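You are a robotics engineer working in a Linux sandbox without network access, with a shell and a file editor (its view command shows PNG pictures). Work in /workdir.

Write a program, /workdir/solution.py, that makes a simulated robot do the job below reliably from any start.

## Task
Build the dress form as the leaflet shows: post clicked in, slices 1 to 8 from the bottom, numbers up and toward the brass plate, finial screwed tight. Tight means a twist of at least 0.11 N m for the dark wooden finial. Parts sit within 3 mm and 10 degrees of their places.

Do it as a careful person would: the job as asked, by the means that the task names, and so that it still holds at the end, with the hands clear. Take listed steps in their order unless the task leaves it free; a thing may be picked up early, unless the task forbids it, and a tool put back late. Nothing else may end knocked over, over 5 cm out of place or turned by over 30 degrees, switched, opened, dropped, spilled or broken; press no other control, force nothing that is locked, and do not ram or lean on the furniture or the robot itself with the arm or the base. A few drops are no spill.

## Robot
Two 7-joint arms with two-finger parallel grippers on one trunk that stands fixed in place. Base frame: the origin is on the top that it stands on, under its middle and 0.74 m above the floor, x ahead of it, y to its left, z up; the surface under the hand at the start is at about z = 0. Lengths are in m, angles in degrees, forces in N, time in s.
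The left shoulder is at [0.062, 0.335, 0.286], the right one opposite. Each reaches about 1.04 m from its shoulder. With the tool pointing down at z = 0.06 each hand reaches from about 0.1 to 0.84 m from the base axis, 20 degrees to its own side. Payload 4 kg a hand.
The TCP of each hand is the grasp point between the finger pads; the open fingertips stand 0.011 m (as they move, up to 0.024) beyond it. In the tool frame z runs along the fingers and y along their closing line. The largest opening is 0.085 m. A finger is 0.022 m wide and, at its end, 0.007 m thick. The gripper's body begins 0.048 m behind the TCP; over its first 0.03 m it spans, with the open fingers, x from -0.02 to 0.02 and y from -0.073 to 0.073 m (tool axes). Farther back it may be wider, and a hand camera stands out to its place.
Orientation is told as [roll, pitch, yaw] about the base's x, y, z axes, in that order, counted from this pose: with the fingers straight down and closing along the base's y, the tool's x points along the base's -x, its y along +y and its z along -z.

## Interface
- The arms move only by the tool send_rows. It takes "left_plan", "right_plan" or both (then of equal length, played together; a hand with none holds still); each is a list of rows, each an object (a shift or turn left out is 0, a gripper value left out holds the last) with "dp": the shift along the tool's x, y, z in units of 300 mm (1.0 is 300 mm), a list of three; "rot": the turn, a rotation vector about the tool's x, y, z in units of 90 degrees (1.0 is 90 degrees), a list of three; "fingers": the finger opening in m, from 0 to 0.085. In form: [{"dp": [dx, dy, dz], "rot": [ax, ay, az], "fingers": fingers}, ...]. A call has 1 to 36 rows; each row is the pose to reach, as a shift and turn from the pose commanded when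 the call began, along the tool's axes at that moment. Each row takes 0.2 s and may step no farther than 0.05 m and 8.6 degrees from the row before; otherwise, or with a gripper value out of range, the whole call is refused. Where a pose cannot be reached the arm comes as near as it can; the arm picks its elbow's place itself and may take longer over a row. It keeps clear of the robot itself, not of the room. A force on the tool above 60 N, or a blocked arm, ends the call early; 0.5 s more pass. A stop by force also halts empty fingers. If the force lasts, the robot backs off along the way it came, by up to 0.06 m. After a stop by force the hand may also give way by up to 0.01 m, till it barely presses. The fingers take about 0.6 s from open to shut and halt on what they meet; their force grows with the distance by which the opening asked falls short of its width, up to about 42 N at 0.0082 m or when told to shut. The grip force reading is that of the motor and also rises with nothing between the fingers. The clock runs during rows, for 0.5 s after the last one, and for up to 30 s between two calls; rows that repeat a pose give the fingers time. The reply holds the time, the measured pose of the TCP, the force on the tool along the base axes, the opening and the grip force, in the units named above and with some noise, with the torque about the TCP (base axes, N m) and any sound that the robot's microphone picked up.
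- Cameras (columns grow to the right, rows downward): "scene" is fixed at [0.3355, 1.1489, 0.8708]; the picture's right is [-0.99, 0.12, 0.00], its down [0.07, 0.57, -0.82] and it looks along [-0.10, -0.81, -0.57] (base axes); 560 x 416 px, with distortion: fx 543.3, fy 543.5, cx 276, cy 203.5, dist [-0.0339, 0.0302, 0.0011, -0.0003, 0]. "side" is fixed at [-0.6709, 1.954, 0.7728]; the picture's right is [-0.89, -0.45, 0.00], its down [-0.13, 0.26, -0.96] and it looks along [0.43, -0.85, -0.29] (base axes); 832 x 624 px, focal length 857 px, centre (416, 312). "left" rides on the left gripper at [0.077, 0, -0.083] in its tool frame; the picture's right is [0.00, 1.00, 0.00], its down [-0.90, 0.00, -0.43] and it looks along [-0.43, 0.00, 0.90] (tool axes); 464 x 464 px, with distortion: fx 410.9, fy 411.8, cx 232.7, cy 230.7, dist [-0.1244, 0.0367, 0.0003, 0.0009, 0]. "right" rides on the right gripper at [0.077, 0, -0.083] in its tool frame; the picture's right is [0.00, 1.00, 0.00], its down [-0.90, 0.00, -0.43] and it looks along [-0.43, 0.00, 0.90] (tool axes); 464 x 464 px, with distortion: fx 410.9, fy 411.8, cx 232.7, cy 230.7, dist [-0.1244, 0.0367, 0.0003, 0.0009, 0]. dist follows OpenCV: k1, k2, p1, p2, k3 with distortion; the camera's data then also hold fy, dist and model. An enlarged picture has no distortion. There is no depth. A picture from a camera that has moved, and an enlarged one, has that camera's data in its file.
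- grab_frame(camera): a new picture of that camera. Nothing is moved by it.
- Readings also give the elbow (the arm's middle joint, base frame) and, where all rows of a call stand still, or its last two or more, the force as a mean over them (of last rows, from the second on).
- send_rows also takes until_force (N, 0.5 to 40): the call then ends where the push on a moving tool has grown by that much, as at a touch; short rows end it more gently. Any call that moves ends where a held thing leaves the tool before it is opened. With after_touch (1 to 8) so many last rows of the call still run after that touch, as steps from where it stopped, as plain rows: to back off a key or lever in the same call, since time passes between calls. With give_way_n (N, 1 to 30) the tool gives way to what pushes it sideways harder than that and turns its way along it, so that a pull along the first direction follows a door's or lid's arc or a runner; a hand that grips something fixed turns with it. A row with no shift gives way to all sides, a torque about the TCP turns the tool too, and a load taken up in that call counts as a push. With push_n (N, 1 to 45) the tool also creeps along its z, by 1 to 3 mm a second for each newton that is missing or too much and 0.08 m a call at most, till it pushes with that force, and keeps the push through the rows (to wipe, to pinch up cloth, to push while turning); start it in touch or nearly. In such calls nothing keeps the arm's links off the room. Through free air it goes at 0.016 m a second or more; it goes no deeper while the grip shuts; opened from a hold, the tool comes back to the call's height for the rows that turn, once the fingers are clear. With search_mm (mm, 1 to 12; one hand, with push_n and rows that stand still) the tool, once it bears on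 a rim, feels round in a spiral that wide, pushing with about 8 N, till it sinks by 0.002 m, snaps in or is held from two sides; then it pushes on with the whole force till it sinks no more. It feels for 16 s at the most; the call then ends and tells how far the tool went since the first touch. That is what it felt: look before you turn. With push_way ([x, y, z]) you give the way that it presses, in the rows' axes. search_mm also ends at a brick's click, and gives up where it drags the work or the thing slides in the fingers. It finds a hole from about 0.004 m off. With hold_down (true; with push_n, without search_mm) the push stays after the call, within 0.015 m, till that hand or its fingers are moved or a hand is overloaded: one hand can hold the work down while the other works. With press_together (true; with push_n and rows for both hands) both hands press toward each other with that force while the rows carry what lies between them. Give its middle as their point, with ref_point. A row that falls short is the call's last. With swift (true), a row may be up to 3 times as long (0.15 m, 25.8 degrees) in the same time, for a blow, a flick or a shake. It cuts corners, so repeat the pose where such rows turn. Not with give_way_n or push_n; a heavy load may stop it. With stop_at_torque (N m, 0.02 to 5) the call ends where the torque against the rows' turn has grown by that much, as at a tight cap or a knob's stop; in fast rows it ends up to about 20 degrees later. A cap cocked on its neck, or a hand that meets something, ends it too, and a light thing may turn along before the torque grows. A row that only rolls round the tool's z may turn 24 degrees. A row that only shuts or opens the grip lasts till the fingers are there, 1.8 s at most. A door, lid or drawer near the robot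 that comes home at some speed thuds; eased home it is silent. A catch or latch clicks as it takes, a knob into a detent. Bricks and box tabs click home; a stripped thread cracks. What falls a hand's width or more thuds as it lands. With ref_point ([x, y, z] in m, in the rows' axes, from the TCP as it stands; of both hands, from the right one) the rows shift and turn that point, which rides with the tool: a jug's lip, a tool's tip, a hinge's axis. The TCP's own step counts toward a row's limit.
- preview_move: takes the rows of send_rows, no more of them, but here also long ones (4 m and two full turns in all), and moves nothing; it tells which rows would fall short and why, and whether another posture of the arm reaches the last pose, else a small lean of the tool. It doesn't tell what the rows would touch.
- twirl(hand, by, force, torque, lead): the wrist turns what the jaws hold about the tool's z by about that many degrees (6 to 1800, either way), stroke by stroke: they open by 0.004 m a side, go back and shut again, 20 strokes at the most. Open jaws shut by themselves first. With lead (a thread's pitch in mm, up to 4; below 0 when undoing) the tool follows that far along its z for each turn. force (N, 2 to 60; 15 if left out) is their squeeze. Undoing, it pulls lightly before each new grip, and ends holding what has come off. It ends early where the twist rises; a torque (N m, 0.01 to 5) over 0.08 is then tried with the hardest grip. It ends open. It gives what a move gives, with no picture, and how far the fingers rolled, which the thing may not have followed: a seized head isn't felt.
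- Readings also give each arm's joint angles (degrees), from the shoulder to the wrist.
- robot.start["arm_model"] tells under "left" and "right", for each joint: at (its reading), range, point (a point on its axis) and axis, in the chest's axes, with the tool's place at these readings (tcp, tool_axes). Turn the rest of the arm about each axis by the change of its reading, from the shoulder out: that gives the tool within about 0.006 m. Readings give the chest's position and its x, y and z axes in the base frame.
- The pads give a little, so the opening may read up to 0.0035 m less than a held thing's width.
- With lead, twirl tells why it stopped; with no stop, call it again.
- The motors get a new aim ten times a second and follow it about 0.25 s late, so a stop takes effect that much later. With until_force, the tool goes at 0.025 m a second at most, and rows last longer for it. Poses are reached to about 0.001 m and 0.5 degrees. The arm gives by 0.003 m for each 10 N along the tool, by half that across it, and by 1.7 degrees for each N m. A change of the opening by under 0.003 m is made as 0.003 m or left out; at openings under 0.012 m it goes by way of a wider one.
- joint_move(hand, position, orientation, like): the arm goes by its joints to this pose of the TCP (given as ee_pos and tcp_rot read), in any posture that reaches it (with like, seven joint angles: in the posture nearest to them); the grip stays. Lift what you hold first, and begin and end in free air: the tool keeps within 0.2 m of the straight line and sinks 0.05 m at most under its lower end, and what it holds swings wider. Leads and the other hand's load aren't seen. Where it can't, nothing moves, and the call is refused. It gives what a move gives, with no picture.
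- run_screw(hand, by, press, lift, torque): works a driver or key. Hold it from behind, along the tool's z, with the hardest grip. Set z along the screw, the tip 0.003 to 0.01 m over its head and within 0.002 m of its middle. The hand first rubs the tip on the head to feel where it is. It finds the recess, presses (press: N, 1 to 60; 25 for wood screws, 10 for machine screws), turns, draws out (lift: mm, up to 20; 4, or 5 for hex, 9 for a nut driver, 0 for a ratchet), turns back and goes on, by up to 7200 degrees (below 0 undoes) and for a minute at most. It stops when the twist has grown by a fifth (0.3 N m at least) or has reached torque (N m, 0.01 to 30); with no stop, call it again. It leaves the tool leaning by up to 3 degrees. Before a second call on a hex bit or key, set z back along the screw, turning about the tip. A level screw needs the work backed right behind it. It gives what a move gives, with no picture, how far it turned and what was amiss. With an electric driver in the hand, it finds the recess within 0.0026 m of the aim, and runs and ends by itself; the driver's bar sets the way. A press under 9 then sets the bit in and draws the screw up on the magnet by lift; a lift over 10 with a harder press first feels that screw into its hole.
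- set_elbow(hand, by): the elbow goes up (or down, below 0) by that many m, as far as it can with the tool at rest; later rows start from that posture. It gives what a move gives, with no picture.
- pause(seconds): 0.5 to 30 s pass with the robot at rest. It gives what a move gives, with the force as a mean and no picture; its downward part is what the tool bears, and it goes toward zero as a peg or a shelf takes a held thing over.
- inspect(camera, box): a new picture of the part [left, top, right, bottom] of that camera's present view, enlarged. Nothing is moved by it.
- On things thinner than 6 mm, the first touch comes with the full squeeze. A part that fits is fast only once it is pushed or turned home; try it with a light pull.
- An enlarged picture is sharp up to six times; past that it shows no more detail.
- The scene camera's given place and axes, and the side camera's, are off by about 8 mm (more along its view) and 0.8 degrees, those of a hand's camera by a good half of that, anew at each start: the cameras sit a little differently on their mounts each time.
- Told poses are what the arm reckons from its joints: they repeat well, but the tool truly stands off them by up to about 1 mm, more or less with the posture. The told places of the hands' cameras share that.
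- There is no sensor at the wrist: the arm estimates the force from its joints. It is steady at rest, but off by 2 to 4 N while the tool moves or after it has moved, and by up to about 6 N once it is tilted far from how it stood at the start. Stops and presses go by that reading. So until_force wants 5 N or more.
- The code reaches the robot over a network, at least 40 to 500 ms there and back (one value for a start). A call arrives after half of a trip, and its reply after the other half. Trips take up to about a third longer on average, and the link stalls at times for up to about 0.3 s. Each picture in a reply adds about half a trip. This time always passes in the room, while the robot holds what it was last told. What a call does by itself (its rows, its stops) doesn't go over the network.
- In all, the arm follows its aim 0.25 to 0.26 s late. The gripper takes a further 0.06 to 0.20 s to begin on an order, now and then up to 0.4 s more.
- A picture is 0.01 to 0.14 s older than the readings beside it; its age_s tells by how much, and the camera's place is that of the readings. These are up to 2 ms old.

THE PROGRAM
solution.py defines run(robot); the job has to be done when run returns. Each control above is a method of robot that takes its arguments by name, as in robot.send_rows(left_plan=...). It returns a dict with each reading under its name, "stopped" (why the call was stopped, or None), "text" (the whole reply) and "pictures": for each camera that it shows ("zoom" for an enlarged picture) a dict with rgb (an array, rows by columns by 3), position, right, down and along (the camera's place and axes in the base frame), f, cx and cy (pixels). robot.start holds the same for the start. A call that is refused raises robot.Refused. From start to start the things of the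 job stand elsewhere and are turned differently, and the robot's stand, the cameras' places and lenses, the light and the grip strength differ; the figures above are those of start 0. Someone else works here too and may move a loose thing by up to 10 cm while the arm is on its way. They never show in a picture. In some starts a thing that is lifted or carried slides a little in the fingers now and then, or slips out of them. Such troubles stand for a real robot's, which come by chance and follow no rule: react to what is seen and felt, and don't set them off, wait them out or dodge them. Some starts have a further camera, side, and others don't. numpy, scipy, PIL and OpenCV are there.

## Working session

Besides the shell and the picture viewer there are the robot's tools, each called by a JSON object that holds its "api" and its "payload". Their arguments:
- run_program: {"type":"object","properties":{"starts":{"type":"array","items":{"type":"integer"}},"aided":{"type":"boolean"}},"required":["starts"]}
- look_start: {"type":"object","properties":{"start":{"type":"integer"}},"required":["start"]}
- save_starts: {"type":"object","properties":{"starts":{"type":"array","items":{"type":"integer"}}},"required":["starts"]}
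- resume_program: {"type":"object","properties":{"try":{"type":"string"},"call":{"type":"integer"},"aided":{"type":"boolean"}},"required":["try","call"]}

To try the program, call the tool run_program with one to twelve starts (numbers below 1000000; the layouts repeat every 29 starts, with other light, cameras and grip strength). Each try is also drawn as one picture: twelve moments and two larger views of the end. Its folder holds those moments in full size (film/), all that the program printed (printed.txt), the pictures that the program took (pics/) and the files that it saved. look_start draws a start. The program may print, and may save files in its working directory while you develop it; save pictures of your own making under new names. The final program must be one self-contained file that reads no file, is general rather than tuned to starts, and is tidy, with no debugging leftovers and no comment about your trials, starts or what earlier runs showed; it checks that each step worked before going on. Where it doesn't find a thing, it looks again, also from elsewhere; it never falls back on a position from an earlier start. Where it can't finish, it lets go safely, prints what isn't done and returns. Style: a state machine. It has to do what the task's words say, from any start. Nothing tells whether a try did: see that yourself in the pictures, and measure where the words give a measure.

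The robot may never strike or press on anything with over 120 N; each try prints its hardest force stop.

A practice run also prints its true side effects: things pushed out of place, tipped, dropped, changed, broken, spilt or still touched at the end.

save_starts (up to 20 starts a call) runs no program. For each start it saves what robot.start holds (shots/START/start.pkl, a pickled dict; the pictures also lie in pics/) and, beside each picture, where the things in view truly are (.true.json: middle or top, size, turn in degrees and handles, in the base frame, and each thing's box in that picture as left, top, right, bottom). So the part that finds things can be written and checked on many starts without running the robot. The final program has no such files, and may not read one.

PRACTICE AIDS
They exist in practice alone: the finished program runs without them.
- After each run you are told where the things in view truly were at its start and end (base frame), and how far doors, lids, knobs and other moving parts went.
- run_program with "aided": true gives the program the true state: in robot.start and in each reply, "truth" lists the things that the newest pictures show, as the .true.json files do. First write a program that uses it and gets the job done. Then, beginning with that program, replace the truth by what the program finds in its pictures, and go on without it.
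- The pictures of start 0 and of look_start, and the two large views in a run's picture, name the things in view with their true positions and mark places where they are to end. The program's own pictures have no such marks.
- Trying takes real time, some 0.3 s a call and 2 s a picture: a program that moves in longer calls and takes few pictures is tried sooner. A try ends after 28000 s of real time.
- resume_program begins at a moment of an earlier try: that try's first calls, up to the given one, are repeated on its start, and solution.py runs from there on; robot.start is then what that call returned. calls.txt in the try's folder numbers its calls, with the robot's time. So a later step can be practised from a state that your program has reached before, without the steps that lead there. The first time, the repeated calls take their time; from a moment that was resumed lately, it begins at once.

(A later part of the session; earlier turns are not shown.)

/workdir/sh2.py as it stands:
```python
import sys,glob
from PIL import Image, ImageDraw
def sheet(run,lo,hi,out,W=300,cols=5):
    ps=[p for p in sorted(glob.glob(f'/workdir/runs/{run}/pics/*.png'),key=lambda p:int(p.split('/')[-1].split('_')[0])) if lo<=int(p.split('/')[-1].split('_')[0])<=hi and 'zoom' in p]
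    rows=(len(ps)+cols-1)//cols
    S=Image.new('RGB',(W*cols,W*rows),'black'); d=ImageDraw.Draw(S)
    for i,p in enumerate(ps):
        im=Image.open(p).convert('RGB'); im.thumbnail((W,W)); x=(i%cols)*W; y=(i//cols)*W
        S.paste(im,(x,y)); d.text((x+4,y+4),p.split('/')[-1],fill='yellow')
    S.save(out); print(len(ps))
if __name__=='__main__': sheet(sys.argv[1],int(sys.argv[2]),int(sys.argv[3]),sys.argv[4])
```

{"api": "run_program", "payload": {"starts": [194,195,196,197,198,199,200,201,202,203]}}

```text
start 194: the program ran to its end; ended at 1159 s after 503 calls; force stops 0; side effects: none; picture: runs/040_start194/film.png
truly, at the start (base frame, m): dress form foot middle [0.273, -0.025, 0.014], turned -15.0 degrees; long dark sleeve middle [0.504, 0.224, 0.022], turned 33.0 degrees; dress form slice middle [0.224, -0.373, 0.016], turned -161.0 degrees; dress form slice middle [0.345, 0.275, 0.017], turned -127.0 degrees; dress form slice middle [0.238, 0.14, 0.017], turned 179.0 degrees; dress form slice middle [0.334, -0.22, 0.017], turned -24.0 degrees; dress form slice middle [0.215, 0.254, 0.015], turned 119.0 degrees; dress form slice middle [0.39, -0.315, 0.017], turned -10.0 degrees; dress form slice middle [0.359, 0.132, 0.017], turned -86.0 degrees; dress form slice middle [0.214, -0.226, 0.015], turned -38.0 degrees; short pale neck middle [0.444, -0.114, 0.013], turned -37.0 degrees; brass neck disc middle [0.497, -0.285, 0.009], turned 12.0 degrees; flat metal post middle [0.459, 0.309, 0.015], turned 118.0 degrees; dark wooden finial middle [0.459, -0.199, 0.022], turned -6.0 degrees; dress form leaflet middle [0.624, -0.031, 0.133], turned -91.0 degrees; post board middle [0.358, 0.195, 0.016], turned -90.0 degrees
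truly, at the end (base frame, m): dress form foot middle [0.329, -0.025, 0.014], turned -15.0 degrees; long dark sleeve middle [0.329, -0.026, 0.05], turned -3.0 degrees; dress form slice middle [0.329, -0.025, 0.077], turned -16.0 degrees; dress form slice middle [0.329, -0.024, 0.095], turned -15.0 degrees; dress form slice middle [0.33, -0.024, 0.113], turned -15.0 degrees; dress form slice middle [0.328, -0.027, 0.131], turned -15.0 degrees; dress form slice middle [0.328, -0.029, 0.149], turned -15.0 degrees; dress form slice middle [0.328, -0.029, 0.167], turned -14.0 degrees; dress form slice middle [0.328, -0.028, 0.185], turned -15.0 degrees; dress form slice middle [0.329, -0.025, 0.203], turned -14.0 degrees; short pale neck middle [0.329, -0.025, 0.221], turned -24.0 degrees; brass neck disc middle [0.329, -0.025, 0.234], turned 16.0 degrees; flat metal post middle [0.329, -0.025, 0.128], turned -15.0 degrees; dark wooden finial middle [0.329, -0.025, 0.255], turned -13.0 degrees
post: the left camera could not be calibrated
finial: the fingers did not get hold of it
finial: the fingers did not get hold of it
The dress form is built.

start 195: the program ran to its end; ended at 1181 s after 449 calls; force stops 0; side effects: none; picture: runs/040_start195/film.png
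truly, at the start (base frame, m): dress form foot middle [0.256, -0.129, 0.014], turned 4.0 degrees; long dark sleeve middle [0.519, 0.174, 0.015], turned -95.0 degrees; dress form slice middle [0.215, -0.39, 0.015], turned -172.0 degrees; dress form slice middle [0.362, 0.194, 0.017], turned 59.0 degrees; dress form slice middle [0.271, 0.033, 0.017], turned -82.0 degrees; dress form slice middle [0.361, -0.292, 0.017], turned -100.0 degrees; dress form slice middle [0.246, 0.144, 0.017], turned -40.0 degrees; dress form slice middle [0.324, -0.417, 0.017], turned 95.0 degrees; dress form slice middle [0.359, 0.032, 0.017], turned -86.0 degrees; dress form slice middle [0.274, -0.262, 0.017], turned -121.0 degrees; short pale neck middle [0.466, -0.458, 0.017], turned 149.0 degrees; brass neck disc middle [0.483, -0.338, 0.012], turned 30.0 degrees; flat metal post middle [0.49, 0.091, 0.015], turned 0.0 degrees; dark wooden finial middle [0.403, -0.226, 0.022], turned -98.0 degrees; post board middle [0.358, 0.095, 0.016], turned -90.0 degrees; dress form leaflet middle [0.631, -0.141, 0.133], turned -88.0 degrees
truly, at the end (base frame, m): dress form foot middle [0.256, -0.13, 0.014], turned 2.0 degrees; long dark sleeve middle [0.255, -0.129, 0.05], turned -143.0 degrees; dress form slice middle [0.256, -0.128, 0.077], turned 2.0 degrees; dress form slice middle [0.255, -0.129, 0.095], turned 2.0 degrees; dress form slice middle [0.255, -0.129, 0.113], turned 2.0 degrees; dress form slice middle [0.256, -0.131, 0.131], turned 2.0 degrees; dress form slice middle [0.256, -0.134, 0.149], turned 3.0 degrees; dress form slice middle [0.256, -0.134, 0.167], turned 2.0 degrees; dress form slice middle [0.256, -0.133, 0.185], turned 2.0 degrees; dress form slice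 middle [0.256, -0.13, 0.203], turned 2.0 degrees; short pale neck middle [0.256, -0.129, 0.221], turned -169.0 degrees; brass neck disc middle [0.256, -0.13, 0.234], turned 56.0 degrees; flat metal post middle [0.256, -0.13, 0.128], turned 2.0 degrees; dark wooden finial middle [0.256, -0.13, 0.255], turned 24.0 degrees
The dress form is built.

start 196: the program ran to its end; ended at 1036 s after 456 calls; force stops 0; side effects: none; picture: runs/040_start196/film.png
truly, at the start (base frame, m): dress form foot middle [0.235, -0.132, 0.014], turned 154.0 degrees; long dark sleeve middle [0.423, -0.006, 0.026], turned 12.0 degrees; dress form slice middle [0.245, -0.464, 0.017], turned 157.0 degrees; dress form slice middle [0.363, 0.194, 0.017], turned -148.0 degrees; dress form slice middle [0.225, 0.045, 0.017], turned -91.0 degrees; dress form slice middle [0.353, -0.269, 0.017], turned 33.0 degrees; dress form slice middle [0.236, 0.184, 0.017], turned -14.0 degrees; dress form slice middle [0.366, -0.381, 0.017], turned -166.0 degrees; dress form slice middle [0.359, 0.032, 0.017], turned -86.0 degrees; dress form slice middle [0.27, -0.293, 0.017], turned -84.0 degrees; short pale neck middle [0.469, -0.215, 0.014], turned -137.0 degrees; brass neck disc middle [0.46, -0.32, 0.012], turned 68.0 degrees; flat metal post middle [0.491, 0.017, 0.015], turned -161.0 degrees; dark wooden finial middle [0.446, -0.437, 0.022], turned -14.0 degrees; dress form leaflet middle [0.623, -0.13, 0.133], turned -90.0 degrees; post board middle [0.358, 0.095, 0.016], turned -90.0 degrees
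truly, at the end (base frame, m): dress form foot middle [0.233, -0.131, 0.014], turned 144.0 degrees; long dark sleeve middle [0.233, -0.131, 0.05], turned -23.0 degrees; dress form slice middle [0.232, -0.132, 0.077], turned 144.0 degrees; dress form slice middle [0.232, -0.132, 0.095], turned 144.0 degrees; dress form slice middle [0.232, -0.132, 0.113], turned 144.0 degrees; dress form slice middle [0.234, -0.131, 0.131], turned 144.0 degrees; dress form slice middle [0.236, -0.128, 0.149], turned 144.0 degrees; dress form slice middle [0.235, -0.128, 0.166], turned 144.0 degrees; dress form slice middle [0.235, -0.129, 0.184], turned 143.0 degrees; dress form slice middle [0.233, -0.131, 0.202], turned 144.0 degrees; short pale neck middle [0.233, -0.131, 0.22], turned 177.0 degrees; brass neck disc middle [0.233, -0.131, 0.233], turned 87.0 degrees; flat metal post middle [0.233, -0.131, 0.128], turned -36.0 degrees; dark wooden finial middle [0.233, -0.131, 0.254], turned -94.0 degrees
The dress form is built.

start 197: the program ran to its end; ended at 953 s after 458 calls; force stops 0; side effects: none; picture: runs/040_start197/film.png
truly, at the start (base frame, m): dress form foot middle [0.256, -0.077, 0.014], turned -74.0 degrees; long dark sleeve middle [0.511, 0.15, 0.015], turned 95.0 degrees; dress form slice middle [0.241, -0.375, 0.017], turned 142.0 degrees; dress form slice middle [0.362, 0.205, 0.017], turned 90.0 degrees; dress form slice middle [0.272, 0.08, 0.017], turned -82.0 degrees; dress form slice middle [0.35, -0.213, 0.017], turned 137.0 degrees; dress form slice middle [0.267, 0.205, 0.017], turned -96.0 degrees; dress form slice middle [0.374, -0.386, 0.017], turned 3.0 degrees; dress form slice middle [0.36, 0.08, 0.017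], turned -86.0 degrees; dress form slice middle [0.27, -0.242, 0.017], turned -84.0 degrees; short pale neck middle [0.478, -0.392, 0.017], turned 21.0 degrees; brass neck disc middle [0.438, -0.282, 0.012], turned -33.0 degrees; flat metal post middle [0.446, 0.015, 0.015], turned -90.0 degrees; dark wooden finial middle [0.42, -0.097, 0.013], turned -14.0 degrees; dress form leaflet middle [0.632, -0.083, 0.133], turned -90.0 degrees; post board middle [0.359, 0.142, 0.016], turned -90.0 degrees
truly, at the end (base frame, m): dress form foot middle [0.255, -0.076, 0.014], turned -77.0 degrees; long dark sleeve middle [0.254, -0.076, 0.05], turned -42.0 degrees; dress form slice middle [0.257, -0.076, 0.077], turned -77.0 degrees; dress form slice middle [0.256, -0.075, 0.095], turned -76.0 degrees; dress form slice middle [0.256, -0.075, 0.113], turned -77.0 degrees; dress form slice middle [0.254, -0.077, 0.131], turned -76.0 degrees; dress form slice middle [0.251, -0.076, 0.149], turned -77.0 degrees; dress form slice middle [0.251, -0.076, 0.167], turned -77.0 degrees; dress form slice middle [0.252, -0.077, 0.185], turned -77.0 degrees; dress form slice middle [0.256, -0.076, 0.203], turned -77.0 degrees; short pale neck middle [0.255, -0.075, 0.221], turned 85.0 degrees; brass neck disc middle [0.255, -0.076, 0.234], turned -33.0 degrees; flat metal post middle [0.255, -0.076, 0.128], turned 103.0 degrees; dark wooden finial middle [0.255, -0.076, 0.255], turned -166.0 degrees
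finial: it does not lie where it did
The dress form is built.

start 198: the program ran to its end; ended at 1172 s after 441 calls; force stops 0; side effects: none; picture: runs/040_start198/film.png
truly, at the start (base frame, m): dress form foot middle [0.226, -0.234, 0.014], turned 5.0 degrees; long dark sleeve middle [0.472, -0.099, 0.026], turned 137.0 degrees; dress form slice middle [0.239, -0.521, 0.017], turned 163.0 degrees; dress form slice middle [0.361, 0.102, 0.017], turned 105.0 degrees; dress form slice middle [0.271, -0.067, 0.017], turned -82.0 degrees; dress form slice middle [0.371, -0.439, 0.017], turned 77.0 degrees; dress form slice middle [0.259, 0.111, 0.017], turned 84.0 degrees; dress form slice middle [0.358, -0.545, 0.017], turned 0.0 degrees; dress form slice middle [0.359, -0.068, 0.017], turned -86.0 degrees; dress form slice middle [0.224, -0.384, 0.016], turned -75.0 degrees; short pale neck middle [0.481, -0.596, 0.013], turned -53.0 degrees; brass neck disc middle [0.451, -0.488, 0.012], turned 118.0 degrees; flat metal post middle [0.476, -0.035, 0.015], turned -149.0 degrees; dark wooden finial middle [0.448, -0.333, 0.022], turned 55.0 degrees; finial board middle [0.358, -0.455, 0.009], turned -90.0 degrees; dress form leaflet middle [0.623, -0.23, 0.133], turned -90.0 degrees
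truly, at the end (base frame, m): dress form foot middle [0.225, -0.234, 0.014], turned 5.0 degrees; long dark sleeve middle [0.225, -0.235, 0.05], turned 104.0 degrees; dress form slice middle [0.225, -0.233, 0.077], turned 6.0 degrees; dress form slice middle [0.225, -0.234, 0.095], turned 6.0 degrees; dress form slice middle [0.225, -0.233, 0.113], turned 6.0 degrees; dress form slice middle [0.225, -0.236, 0.131], turned 6.0 degrees; dress form slice middle [0.225, -0.238, 0.149], turned 5.0 degrees; dress form slice middle [0.225, -0.238, 0.166], turned 5.0 degrees; dress form slice middle [0.225, -0.237, 0.184], turned 5.0 degrees; dress form slice middle [0.225, -0.234, 0.202], turned 5.0 degrees; short pale neck middle [0.225, -0.235, 0.22], turned -43.0 degrees; brass neck disc middle [0.225, -0.234, 0.233], turned 131.0 degrees; flat metal post middle [0.225, -0.234, 0.128], turned 5.0 degrees; dark wooden finial middle [0.225, -0.234, 0.254], turned 13.0 degrees
The dress form is built.

start 199: the program ran to its end; ended at 942 s after 423 calls; force stops 0; side effects: none; picture: runs/040_start199/film.png
truly, at the start (base frame, m): dress form foot middle [0.326, -0.061, 0.014], turned -90.0 degrees; long dark sleeve middle [0.468, 0.051, 0.026], turned -74.0 degrees; dress form slice middle [0.236, -0.399, 0.017], turned 155.0 degrees; dress form slice middle [0.34, 0.241, 0.017], turned -157.0 degrees; dress form slice middle [0.268, 0.103, 0.017], turned -110.0 degrees; dress form slice middle [0.372, -0.284, 0.017], turned 99.0 degrees; dress form slice middle [0.214, 0.238, 0.015], turned -150.0 degrees; dress form slice middle [0.351, -0.405, 0.017], turned 82.0 degrees; dress form slice middle [0.359, 0.082, 0.017], turned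 -86.0 degrees; dress form slice middle [0.271, -0.239, 0.017], turned 129.0 degrees; short pale neck middle [0.495, -0.444, 0.015], turned -8.0 degrees; brass neck disc middle [0.48, -0.35, 0.012], turned -171.0 degrees; flat metal post middle [0.489, 0.198, 0.015], turned -161.0 degrees; dark wooden finial middle [0.509, -0.138, 0.013], turned -95.0 degrees; dress form leaflet middle [0.623, -0.08, 0.133], turned -90.0 degrees; post board middle [0.358, 0.145, 0.016], turned -90.0 degrees
truly, at the end (base frame, m): dress form foot middle [0.326, -0.061, 0.014], turned -90.0 degrees; long dark sleeve middle [0.327, -0.061, 0.05], turned -63.0 degrees; dress form slice middle [0.327, -0.062, 0.077], turned -90.0 degrees; dress form slice middle [0.328, -0.062, 0.095], turned -90.0 degrees; dress form slice middle [0.328, -0.062, 0.113], turned -90.0 degrees; dress form slice middle [0.325, -0.061, 0.131], turned -91.0 degrees; dress form slice middle [0.322, -0.062, 0.149], turned -91.0 degrees; dress form slice middle [0.323, -0.062, 0.167], turned -90.0 degrees; dress form slice middle [0.324, -0.062, 0.185], turned -90.0 degrees; dress form slice middle [0.327, -0.062, 0.203], turned -91.0 degrees; short pale neck middle [0.327, -0.061, 0.221], turned 64.0 degrees; brass neck disc middle [0.327, -0.061, 0.234], turned -101.0 degrees; flat metal post middle [0.326, -0.061, 0.128], turned 89.0 degrees; dark wooden finial middle [0.326, -0.061, 0.255], turned 91.0 degrees
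The dress form is built.

start 200: the program ran to its end; ended at 1194 s after 501 calls; force stops 0; side effects: none; picture: runs/040_start200/film.png
truly, at the start (base frame, m): dress form foot middle [0.316, -0.081, 0.014], turned -179.0 degrees; long dark sleeve middle [0.473, 0.262, 0.026], turned -19.0 degrees; dress form slice middle [0.254, -0.413, 0.017], turned 144.0 degrees; dress form slice middle [0.361, 0.208, 0.017], turned 90.0 degrees; dress form slice middle [0.241, 0.057, 0.017], turned 32.0 degrees; dress form slice middle [0.361, -0.242, 0.017], turned -100.0 degrees; dress form slice middle [0.265, 0.167, 0.017], turned 15.0 degrees; dress form slice middle [0.39, -0.357, 0.017], turned -67.0 degrees; dress form slice middle [0.411, 0.06, 0.017], turned 115.0 degrees; dress form slice middle [0.27, -0.242, 0.017], turned -84.0 degrees; short pale neck middle [0.487, -0.406, 0.017], turned -41.0 degrees; brass neck disc middle [0.462, -0.162, 0.008], turned 70.0 degrees; flat metal post middle [0.45, 0.205, 0.132], turned -90.0 degrees; dark wooden finial middle [0.477, -0.292, 0.022], turned -55.0 degrees; dress form leaflet middle [0.615, -0.106, 0.133], turned -91.0 degrees; post board middle [0.358, 0.145, 0.016], turned -90.0 degrees
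truly, at the end (base frame, m): dress form foot middle [0.316, -0.081, 0.014], turned -180.0 degrees; long dark sleeve middle [0.316, -0.082, 0.05], turned 123.0 degrees; dress form slice middle [0.316, -0.082, 0.077], turned -180.0 degrees; dress form slice middle [0.315, -0.082, 0.095], turned 180.0 degrees; dress form slice middle [0.316, -0.082, 0.113], turned -180.0 degrees; dress form slice middle [0.315, -0.08, 0.131], turned 179.0 degrees; dress form slice middle [0.316, -0.077, 0.149], turned -180.0 degrees; dress form slice middle [0.315, -0.077, 0.167], turned -179.0 degrees; dress form slice middle [0.315, -0.078, 0.185], turned -179.0 degrees; dress form slice middle [0.316, -0.081, 0.203], turned 180.0 degrees; short pale neck middle [0.315, -0.081, 0.221], turned 13.0 degrees; brass neck disc middle [0.316, -0.08, 0.234], turned 44.0 degrees; flat metal post middle [0.316, -0.081, 0.128], turned 0.0 degrees; dark wooden finial middle [0.316, -0.081, 0.255], turned -171.0 degrees
sleeve: it does not go down the post
slice 6: the fingers did not get hold of it
slice 6: it slipped out of the fingers
neck: it does not lie where it did
The dress form is built.

start 201: the program ran to its end; ended at 996 s after 447 calls; force stops 0; side effects: none; picture: runs/040_start201/film.png
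truly, at the start (base frame, m): dress form foot middle [0.308, 0.03, 0.014], turned 94.0 degrees; long dark sleeve middle [0.474, 0.183, 0.026], turned -141.0 degrees; dress form slice middle [0.263, -0.299, 0.017], turned 113.0 degrees; dress form slice middle [0.359, 0.33, 0.017], turned 92.0 degrees; dress form slice middle [0.249, 0.227, 0.017], turned -97.0 degrees; dress form slice middle [0.39, -0.11, 0.017], turned 77.0 degrees; dress form slice middle [0.264, 0.327, 0.017], turned -94.0 degrees; dress form slice middle [0.366, -0.268, 0.017], turned 82.0 degrees; dress form slice middle [0.361, 0.204, 0.017], turned -84.0 degrees; dress form slice middle [0.243, -0.116, 0.017], turned -154.0 degrees; short pale neck middle [0.449, -0.344, 0.014], turned -1.0 degrees; brass neck disc middle [0.498, -0.257, 0.009], turned -8.0 degrees; flat metal post middle [0.49, 0.351, 0.015], turned 89.0 degrees; dark wooden finial middle [0.47, -0.126, 0.022], turned 165.0 degrees; dress form leaflet middle [0.623, 0.029, 0.133], turned -91.0 degrees; finial board middle [0.358, -0.205, 0.009], turned -90.0 degrees
truly, at the end (base frame, m): dress form foot middle [0.307, 0.031, 0.014], turned 89.0 degrees; long dark sleeve middle [0.308, 0.031, 0.05], turned -151.0 degrees; dress form slice middle [0.307, 0.031, 0.077], turned 89.0 degrees; dress form slice middle [0.306, 0.031, 0.095], turned 89.0 degrees; dress form slice middle [0.306, 0.031, 0.113], turned 89.0 degrees; dress form slice middle [0.309, 0.03, 0.131], turned 89.0 degrees; dress form slice middle [0.311, 0.031, 0.149], turned 89.0 degrees; dress form slice middle [0.312, 0.03, 0.167], turned 89.0 degrees; dress form slice middle [0.311, 0.03, 0.185], turned 88.0 degrees; dress form slice middle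 [0.308, 0.03, 0.203], turned 89.0 degrees; short pale neck middle [0.308, 0.031, 0.221], turned 46.0 degrees; brass neck disc middle [0.308, 0.03, 0.234], turned 17.0 degrees; flat metal post middle [0.307, 0.031, 0.128], turned -91.0 degrees; dark wooden finial middle [0.307, 0.031, 0.255], turned -51.0 degrees
neck: the fingers did not get hold of it
The dress form is built.

start 202: the program ran to its end; ended at 1031 s after 443 calls; force stops 0; side effects: none; picture: runs/040_start202/film.png
truly, at the start (base frame, m): dress form foot middle [0.254, -0.079, 0.014], turned 172.0 degrees; long dark sleeve middle [0.373, 0.042, 0.026], turned 82.0 degrees; dress form slice middle [0.18, -0.393, 0.017], turned -140.0 degrees; dress form slice middle [0.293, 0.256, 0.017], turned -103.0 degrees; dress form slice middle [0.263, 0.073, 0.017], turned -86.0 degrees; dress form slice middle [0.31, -0.231, 0.017], turned -101.0 degrees; dress form slice middle [0.166, 0.169, 0.014], turned -94.0 degrees; dress form slice middle [0.32, -0.346, 0.017], turned -154.0 degrees; dress form slice middle [0.359, 0.115, 0.017], turned -172.0 degrees; dress form slice middle [0.23, -0.235, 0.017], turned -82.0 degrees; short pale neck middle [0.415, -0.418, 0.017], turned 151.0 degrees; brass neck disc middle [0.426, -0.367, 0.012], turned 166.0 degrees; flat metal post middle [0.454, 0.211, 0.01], turned 1.0 degrees; dark wooden finial middle [0.422, -0.264, 0.022], turned -134.0 degrees; dress form leaflet middle [0.577, -0.045, 0.133], turned -91.0 degrees; finial board middle [0.308, -0.305, 0.009], turned -90.0 degrees
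truly, at the end (base frame, m): dress form foot middle [0.254, -0.079, 0.014], turned 169.0 degrees; long dark sleeve middle [0.254, -0.08, 0.05], turned 52.0 degrees; dress form slice middle [0.253, -0.08, 0.077], turned 168.0 degrees; dress form slice middle [0.253, -0.08, 0.095], turned 169.0 degrees; dress form slice middle [0.253, -0.08, 0.113], turned 169.0 degrees; dress form slice middle [0.254, -0.078, 0.131], turned 169.0 degrees; dress form slice middle [0.254, -0.076, 0.149], turned 169.0 degrees; dress form slice middle [0.254, -0.076, 0.167], turned 169.0 degrees; dress form slice middle [0.254, -0.076, 0.185], turned 169.0 degrees; dress form slice middle [0.254, -0.079, 0.203], turned 170.0 degrees; short pale neck middle [0.254, -0.079, 0.221], turned -140.0 degrees; brass neck disc middle [0.254, -0.079, 0.234], turned 135.0 degrees; flat metal post middle [0.254, -0.079, 0.128], turned 169.0 degrees; dark wooden finial middle [0.254, -0.079, 0.255], turned -148.0 degrees
finial: it does not lie where it did
The dress form is built.

start 203: the program ran to its end; ended at 1103 s after 428 calls; force stops 0; side effects: none; picture: runs/040_start203/film.png
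truly, at the start (base frame, m): dress form foot middle [0.239, -0.011, 0.014], turned -92.0 degrees; long dark sleeve middle [0.415, 0.346, 0.015], turned -174.0 degrees; dress form slice middle [0.271, -0.317, 0.017], turned -90.0 degrees; dress form slice middle [0.361, 0.257, 0.017], turned 90.0 degrees; dress form slice middle [0.263, 0.17, 0.017], turned 79.0 degrees; dress form slice middle [0.35, -0.167, 0.017], turned 15.0 degrees; dress form slice middle [0.24, 0.309, 0.017], turned -10.0 degrees; dress form slice middle [0.366, -0.318, 0.017], turned 82.0 degrees; dress form slice middle [0.359, 0.132, 0.017], turned -86.0 degrees; dress form slice middle [0.222, -0.207, 0.016], turned 168.0 degrees; short pale neck middle [0.337, -0.442, 0.009], turned -109.0 degrees; brass neck disc middle [0.449, -0.225, 0.012], turned -140.0 degrees; flat metal post middle [0.438, 0.09, 0.017], turned -90.0 degrees; dark wooden finial middle [0.441, -0.156, 0.022], turned 83.0 degrees; dress form leaflet middle [0.619, -0.076, 0.133], turned -87.0 degrees; post board middle [0.358, 0.195, 0.016], turned -90.0 degrees
truly, at the end (base frame, m): dress form foot middle [0.237, -0.01, 0.014], turned -95.0 degrees; long dark sleeve middle [0.237, -0.011, 0.05], turned 39.0 degrees; dress form slice middle [0.238, -0.01, 0.077], turned -96.0 degrees; dress form slice middle [0.238, -0.01, 0.095], turned -96.0 degrees; dress form slice middle [0.238, -0.01, 0.113], turned -95.0 degrees; dress form slice middle [0.235, -0.01, 0.131], turned -96.0 degrees; dress form slice middle [0.233, -0.009, 0.149], turned -96.0 degrees; dress form slice middle [0.233, -0.009, 0.166], turned -96.0 degrees; dress form slice middle [0.234, -0.01, 0.184], turned -96.0 degrees; dress form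 slice middle [0.237, -0.01, 0.202], turned -96.0 degrees; short pale neck middle [0.236, -0.01, 0.22], turned 172.0 degrees; brass neck disc middle [0.236, -0.01, 0.233], turned 164.0 degrees; flat metal post middle [0.237, -0.01, 0.128], turned 84.0 degrees; dark wooden finial middle [0.237, -0.01, 0.254], turned -43.0 degrees
The dress form is built.
```

```bash
cd /workdir && cp solution.py final_v2.py && rm -rf src_v2 && cp -r src src_v2 && ls runs/040_start194 runs/040_start194/film | head -40; python - <<'EOF'
from PIL import Image, ImageDraw
S=Image.new('RGB',(5*380,2*300))
for i,s in enumerate(range(194,204)):
    im=Image.open(f'runs/040_start{s}/film.png').convert('RGB')
    import glob
    fs=sorted(glob.glob(f'runs/040_start{s}/film/*'))
    im=Image.open([f for f in fs if 'scene' in f or True][-1]).convert('RGB')
    print(s,fs[-1],im.size)
    im.thumbnail((380,300)); S.paste(im,((i%5)*380,(i//5)*300)); ImageDraw.Draw(S).text(((i%5)*380+4,(i//5)*300+4),str(s),fill='yellow')
S.save('my/ends040.png')
EOF
```

```text
runs/040_start194:
calls.txt
film
film.png
pics
printed.txt
solution.py

runs/040_start194/film:
00_0s.png
01_33s.png
02_100s.png
03_128s.png
04_205s.png
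05_264s.png
06_371s.png
07_459s.png
08_631s.png
09_779s.png
10_1098s.png
11_1159s.png
194 runs/040_start194/film/11_1159s.png (640, 400)
195 runs/040_start195/film/11_1181s.png (640, 400)
196 runs/040_start196/film/11_1036s.png (640, 400)
197 runs/040_start197/film/11_953s.png (640, 400)
198 runs/040_start198/film/11_1172s.png (640, 400)
199 runs/040_start199/film/11_942s.png (640, 400)
200 runs/040_start200/film/11_1194s.png (640, 400)
201 runs/040_start201/film/11_996s.png (640, 400)
202 runs/040_start202/film/11_1031s.png (640, 400)
203 runs/040_start203/film/11_1103s.png (640, 400)
```

View /workdir/my/ends040.png

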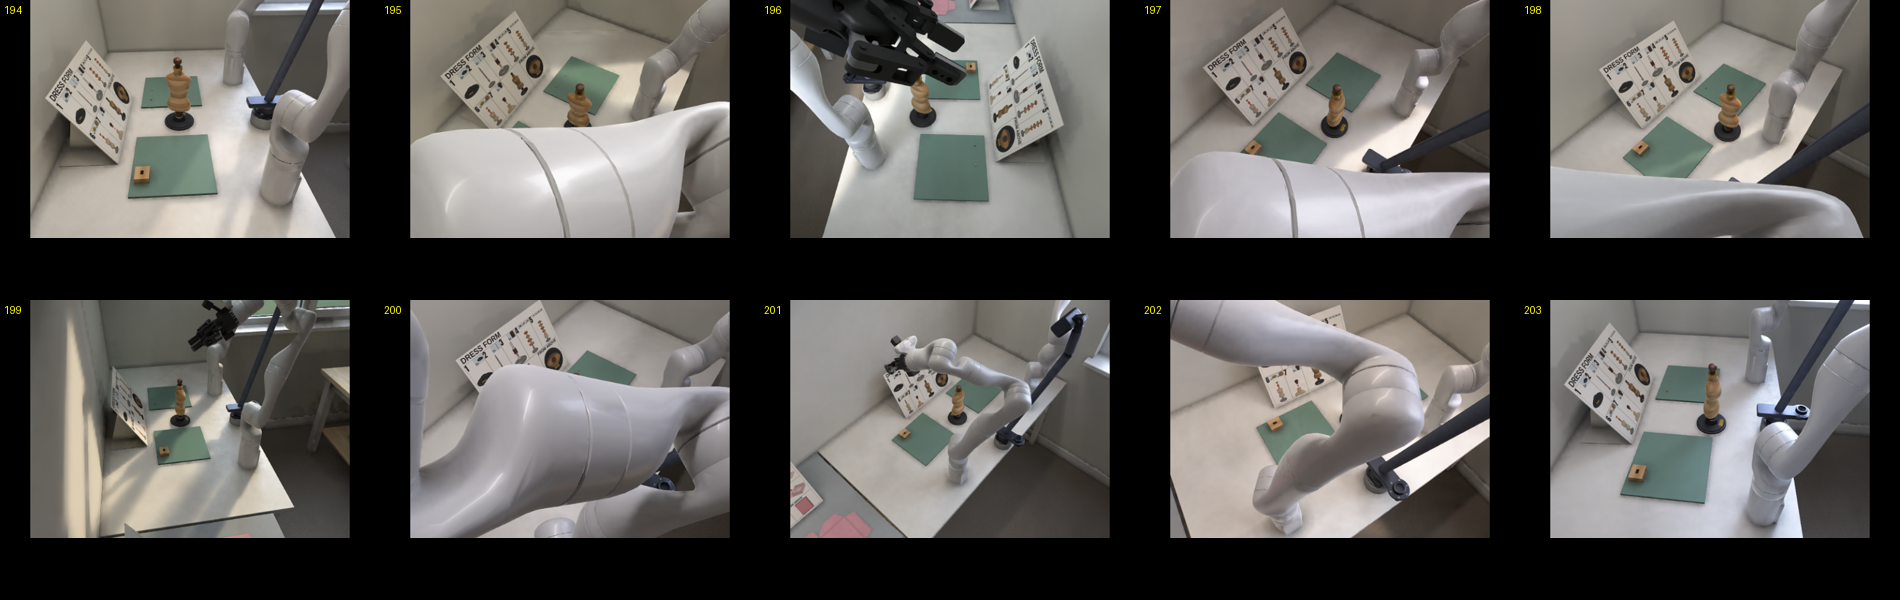

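```bash
cd /workdir && python - <<'EOF'
from PIL import Image, ImageDraw
import glob
S=Image.new('RGB',(5*300,2*300))
for i,s in enumerate(range(194,204)):
    ps=sorted([p for p in glob.glob(f'runs/040_start{s}/pics/*zoom*.png')],key=lambda p:int(p.split('/')[-1].split('_')[0]))
    im=Image.open(ps[-1]).convert('RGB'); im.thumbnail((300,300)); S.paste(im,((i%5)*300,(i//5)*300)); ImageDraw.Draw(S).text(((i%5)*300+4,(i//5)*300+4),f'{s} {ps[-1].split("/")[-1]}',fill='yellow')
S.save('my/last040.png')
EOF
sed -n 1,175p runs/040_start200/calls.txt | awk '{printf "%s:%s:%s ", $1,$2,substr($4,1,4)} END{print ""}'; ls runs/040_start200/pics | grep zoom | grep png | sed -n 40,75p | tr '\n' ' '
```

```text
1:5.8:join 2:12.1:join 3:12.3:insp 4:12.9:insp 5:16.9:join 6:17.2:insp 7:21.6:join 8:21.8:insp 9:27.7:join 10:28.0:insp 11:31.0:join 12:34.2:join 13:37.0:join 14:37.3:insp 15:40.5:join 16:44.8:join 17:48.4:join 18:50.8:join 19:51.0:insp 20:53.5:join 21:53.8:insp 22:56.8:join 23:57.1:insp 24:59.3:insp 25:59.8:insp 26:60.1:insp 27:60.6:insp 28:61.0:insp 29:61.3:insp 30:61.7:insp 31:62.1:insp 32:66.0:join 33:66.2:insp 34:66.6:insp 35:67.0:insp 36:67.3:insp 37:67.7:insp 38:68.1:insp 39:68.5:insp 40:68.8:insp 41:69.2:insp 42:99.6:insp 43:100.0:insp 44:100.6:insp 45:101.0:insp 46:107.1:join 47:110.6:join 48:113.9:join 49:114.2:insp 50:114.6:insp 51:117.8:join 52:118.1:insp 53:122.2:join 54:122.4:insp 55:128.4:join 56:128.6:insp 57:132.5:join 58:136.1:join 59:136.3:insp 60:141.5:join 61:145.2:join 62:145.5:insp 63:147.9:insp 64:148.2:insp 65:148.6:insp 66:149.0:insp 67:149.4:insp 68:149.8:insp 69:150.2:insp 70:152.6:join 71:152.9:insp 72:153.3:insp 73:153.6:insp 74:154.0:insp 75:154.3:insp 76:154.7:insp 77:155.1:insp 78:155.4:insp 79:185.8:insp 80:186.2:insp 81:191.4:send 82:194.4:join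 83:196.8:join 84:200.6:join 85:203.4:join 86:205.8:join 87:206.0:insp 88:207.5:send 89:209.8:send 90:211.2:send 91:213.4:send 92:213.6:insp 93:217.8:join 94:220.5:join 95:220.7:insp 96:221.4:insp 97:223.0:send 98:223.3:insp 99:225.1:send 100:227.8:send 101:229.6:send 102:232.1:send 103:234.7:send 104:236.4:send 105:238.2:send 106:238.4:insp 107:243.2:send 108:246.8:join 109:250.5:join 110:253.4:join 111:256.3:join 112:256.5:insp 113:257.8:send 114:260.1:send 115:261.8:send 116:263.7:send 117:264.0:insp 118:267.1:join 119:268.6:join 120:268.8:insp 121:269.2:insp 122:270.9:send 123:271.1:insp 124:272.6:send 125:277.8:send 126:282.8:send 127:283.1:insp 128:284.2:send 129:285.7:send 130:285.9:insp 131:287.0:send 132:288.8:send 133:289.1:insp 134:290.2:send 135:297.5:send 136:300.3:join 137:303.1:join 138:303.4:insp 139:304.7:send 140:306.9:send 141:308.0:send 142:309.6:send 143:309.8:insp 144:313.5:join 145:313.8:insp 146:314.3:insp 147:319.4:send 148:324.7:join 149:324.9:insp 150:326.3:send 151:328.8:send 152:330.8:send 153:332.8:send 154:333.1:insp 155:338.3:join 156:341.0:join 157:343.1:join 158:343.4:insp 159:343.8:insp 160:345.4:send 161:345.7:insp 162:347.2:send 163:352.3:send 164:361.1:send 165:362.2:send 166:363.3:send 167:365.3:send 168:365.5:insp 169:367.4:send 170:370.6:join 171:373.7:join 172:376.1:join 173:378.4:join 174:378.7:insp 175:380.1:send 
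082_zoom.png 083_zoom.png 084_zoom.png 085_zoom.png 086_zoom.png 088_zoom.png 090_zoom.png 091_zoom.png 092_zoom.png 093_zoom.png 094_zoom.png 095_zoom.png 096_zoom.png 097_zoom.png 099_zoom.png 107_zoom.png 113_zoom.png 117_zoom.png 118_zoom.png 120_zoom.png 129_zoom.png 136_zoom.png 142_zoom.png 145_zoom.png 146_zoom.png 148_zoom.png 153_zoom.png 156_zoom.png 159_zoom.png 165_zoom.png 170_zoom.png 173_zoom.png 174_zoom.png 177_zoom.png 183_zoom.png 187_zoom.png 
```

View /workdir/my/last040.png

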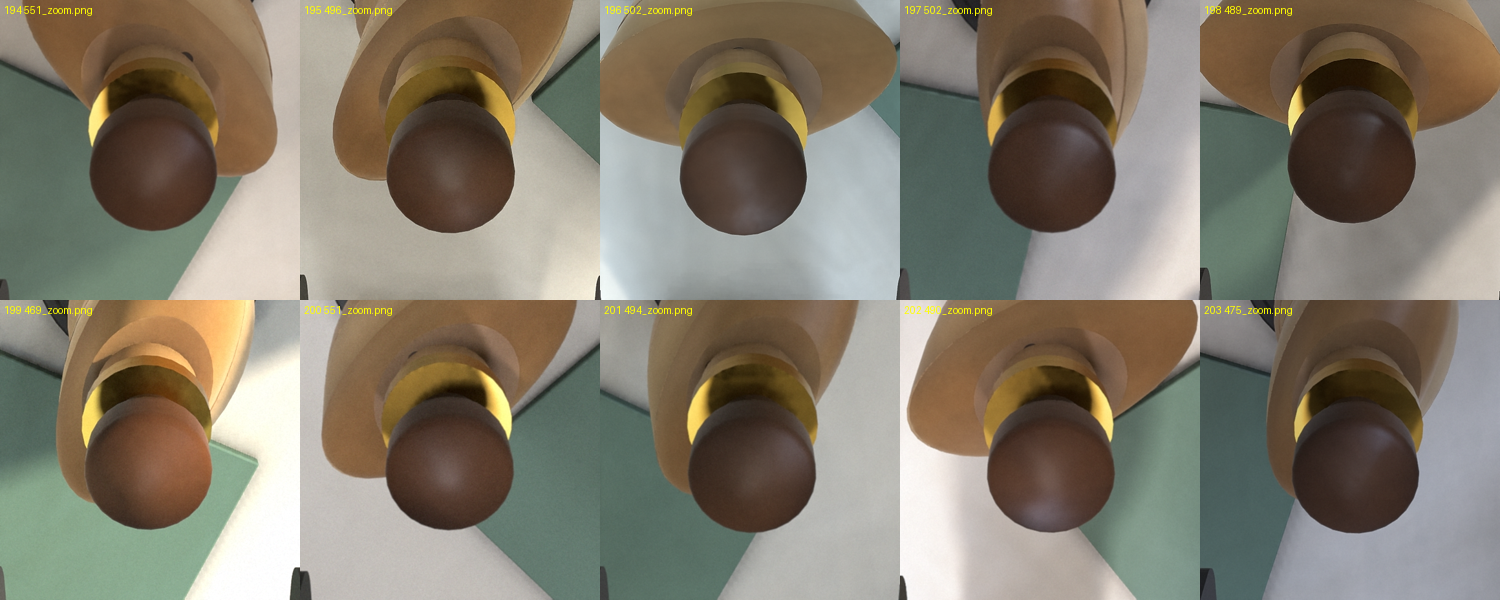

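```bash
cd /workdir && python sh2.py 040_start200 129 177 my/s200.png && python - <<'EOF'
from PIL import Image, ImageDraw
import glob
ps=sorted(glob.glob('runs/040_start194/film/*'))[:5]
S=Image.new('RGB',(5*380,240))
for i,p in enumerate(ps):
    im=Image.open(p).convert('RGB'); im.thumbnail((380,240)); S.paste(im,(i*380,0)); ImageDraw.Draw(S).text((i*380+4,4),p.split('/')[-1],fill='yellow')
S.save('my/f194.png')
EOF
sed -n 1,85p runs/040_start194/calls.txt | awk '{printf "%s:%s:%s ", $1,$2,substr($4,1,4)} END{print ""}'
```

```text
14
1:3.0:join 2:8.9:join 3:9.1:insp 4:9.4:insp 5:13.9:join 6:14.1:insp 7:18.1:join 8:18.2:insp 9:24.3:join 10:24.5:insp 11:29.1:join 12:32.7:join 13:32.9:insp 14:36.1:join 15:39.8:join 16:42.0:join 17:44.0:join 18:46.6:join 19:48.2:join 20:48.4:insp 21:50.9:join 22:51.0:insp 23:53.9:join 24:54.1:insp 25:56.1:insp 26:56.3:insp 27:56.6:insp 28:56.8:insp 29:57.1:insp 30:57.3:insp 31:57.6:insp 32:60.9:join 33:61.0:insp 34:61.3:insp 35:61.5:insp 36:61.8:insp 37:62.0:insp 38:62.2:insp 39:62.5:insp 40:62.8:insp 41:93.0:insp 42:93.3:insp 43:93.9:insp 44:94.2:insp 45:99.6:join 46:102.6:join 47:105.6:join 48:105.8:insp 49:106.2:insp 50:108.4:join 51:108.6:insp 52:113.9:join 53:114.1:insp 54:120.2:join 55:120.4:insp 56:124.2:join 57:127.8:join 58:128.0:insp 59:133.6:join 60:137.9:join 61:138.0:insp 62:138.4:insp 63:141.2:join 64:141.4:insp 65:145.4:join 66:145.6:insp 67:151.5:join 68:151.7:insp 69:155.1:join 70:158.5:join 71:158.6:insp 72:163.7:join 73:167.3:join 74:167.5:insp 75:169.7:insp 76:169.9:insp 77:170.2:insp 78:170.4:insp 79:170.7:insp 80:170.9:insp 81:173.4:join 82:173.6:insp 83:173.8:insp 84:174.0:insp 85:174.3:insp 
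```

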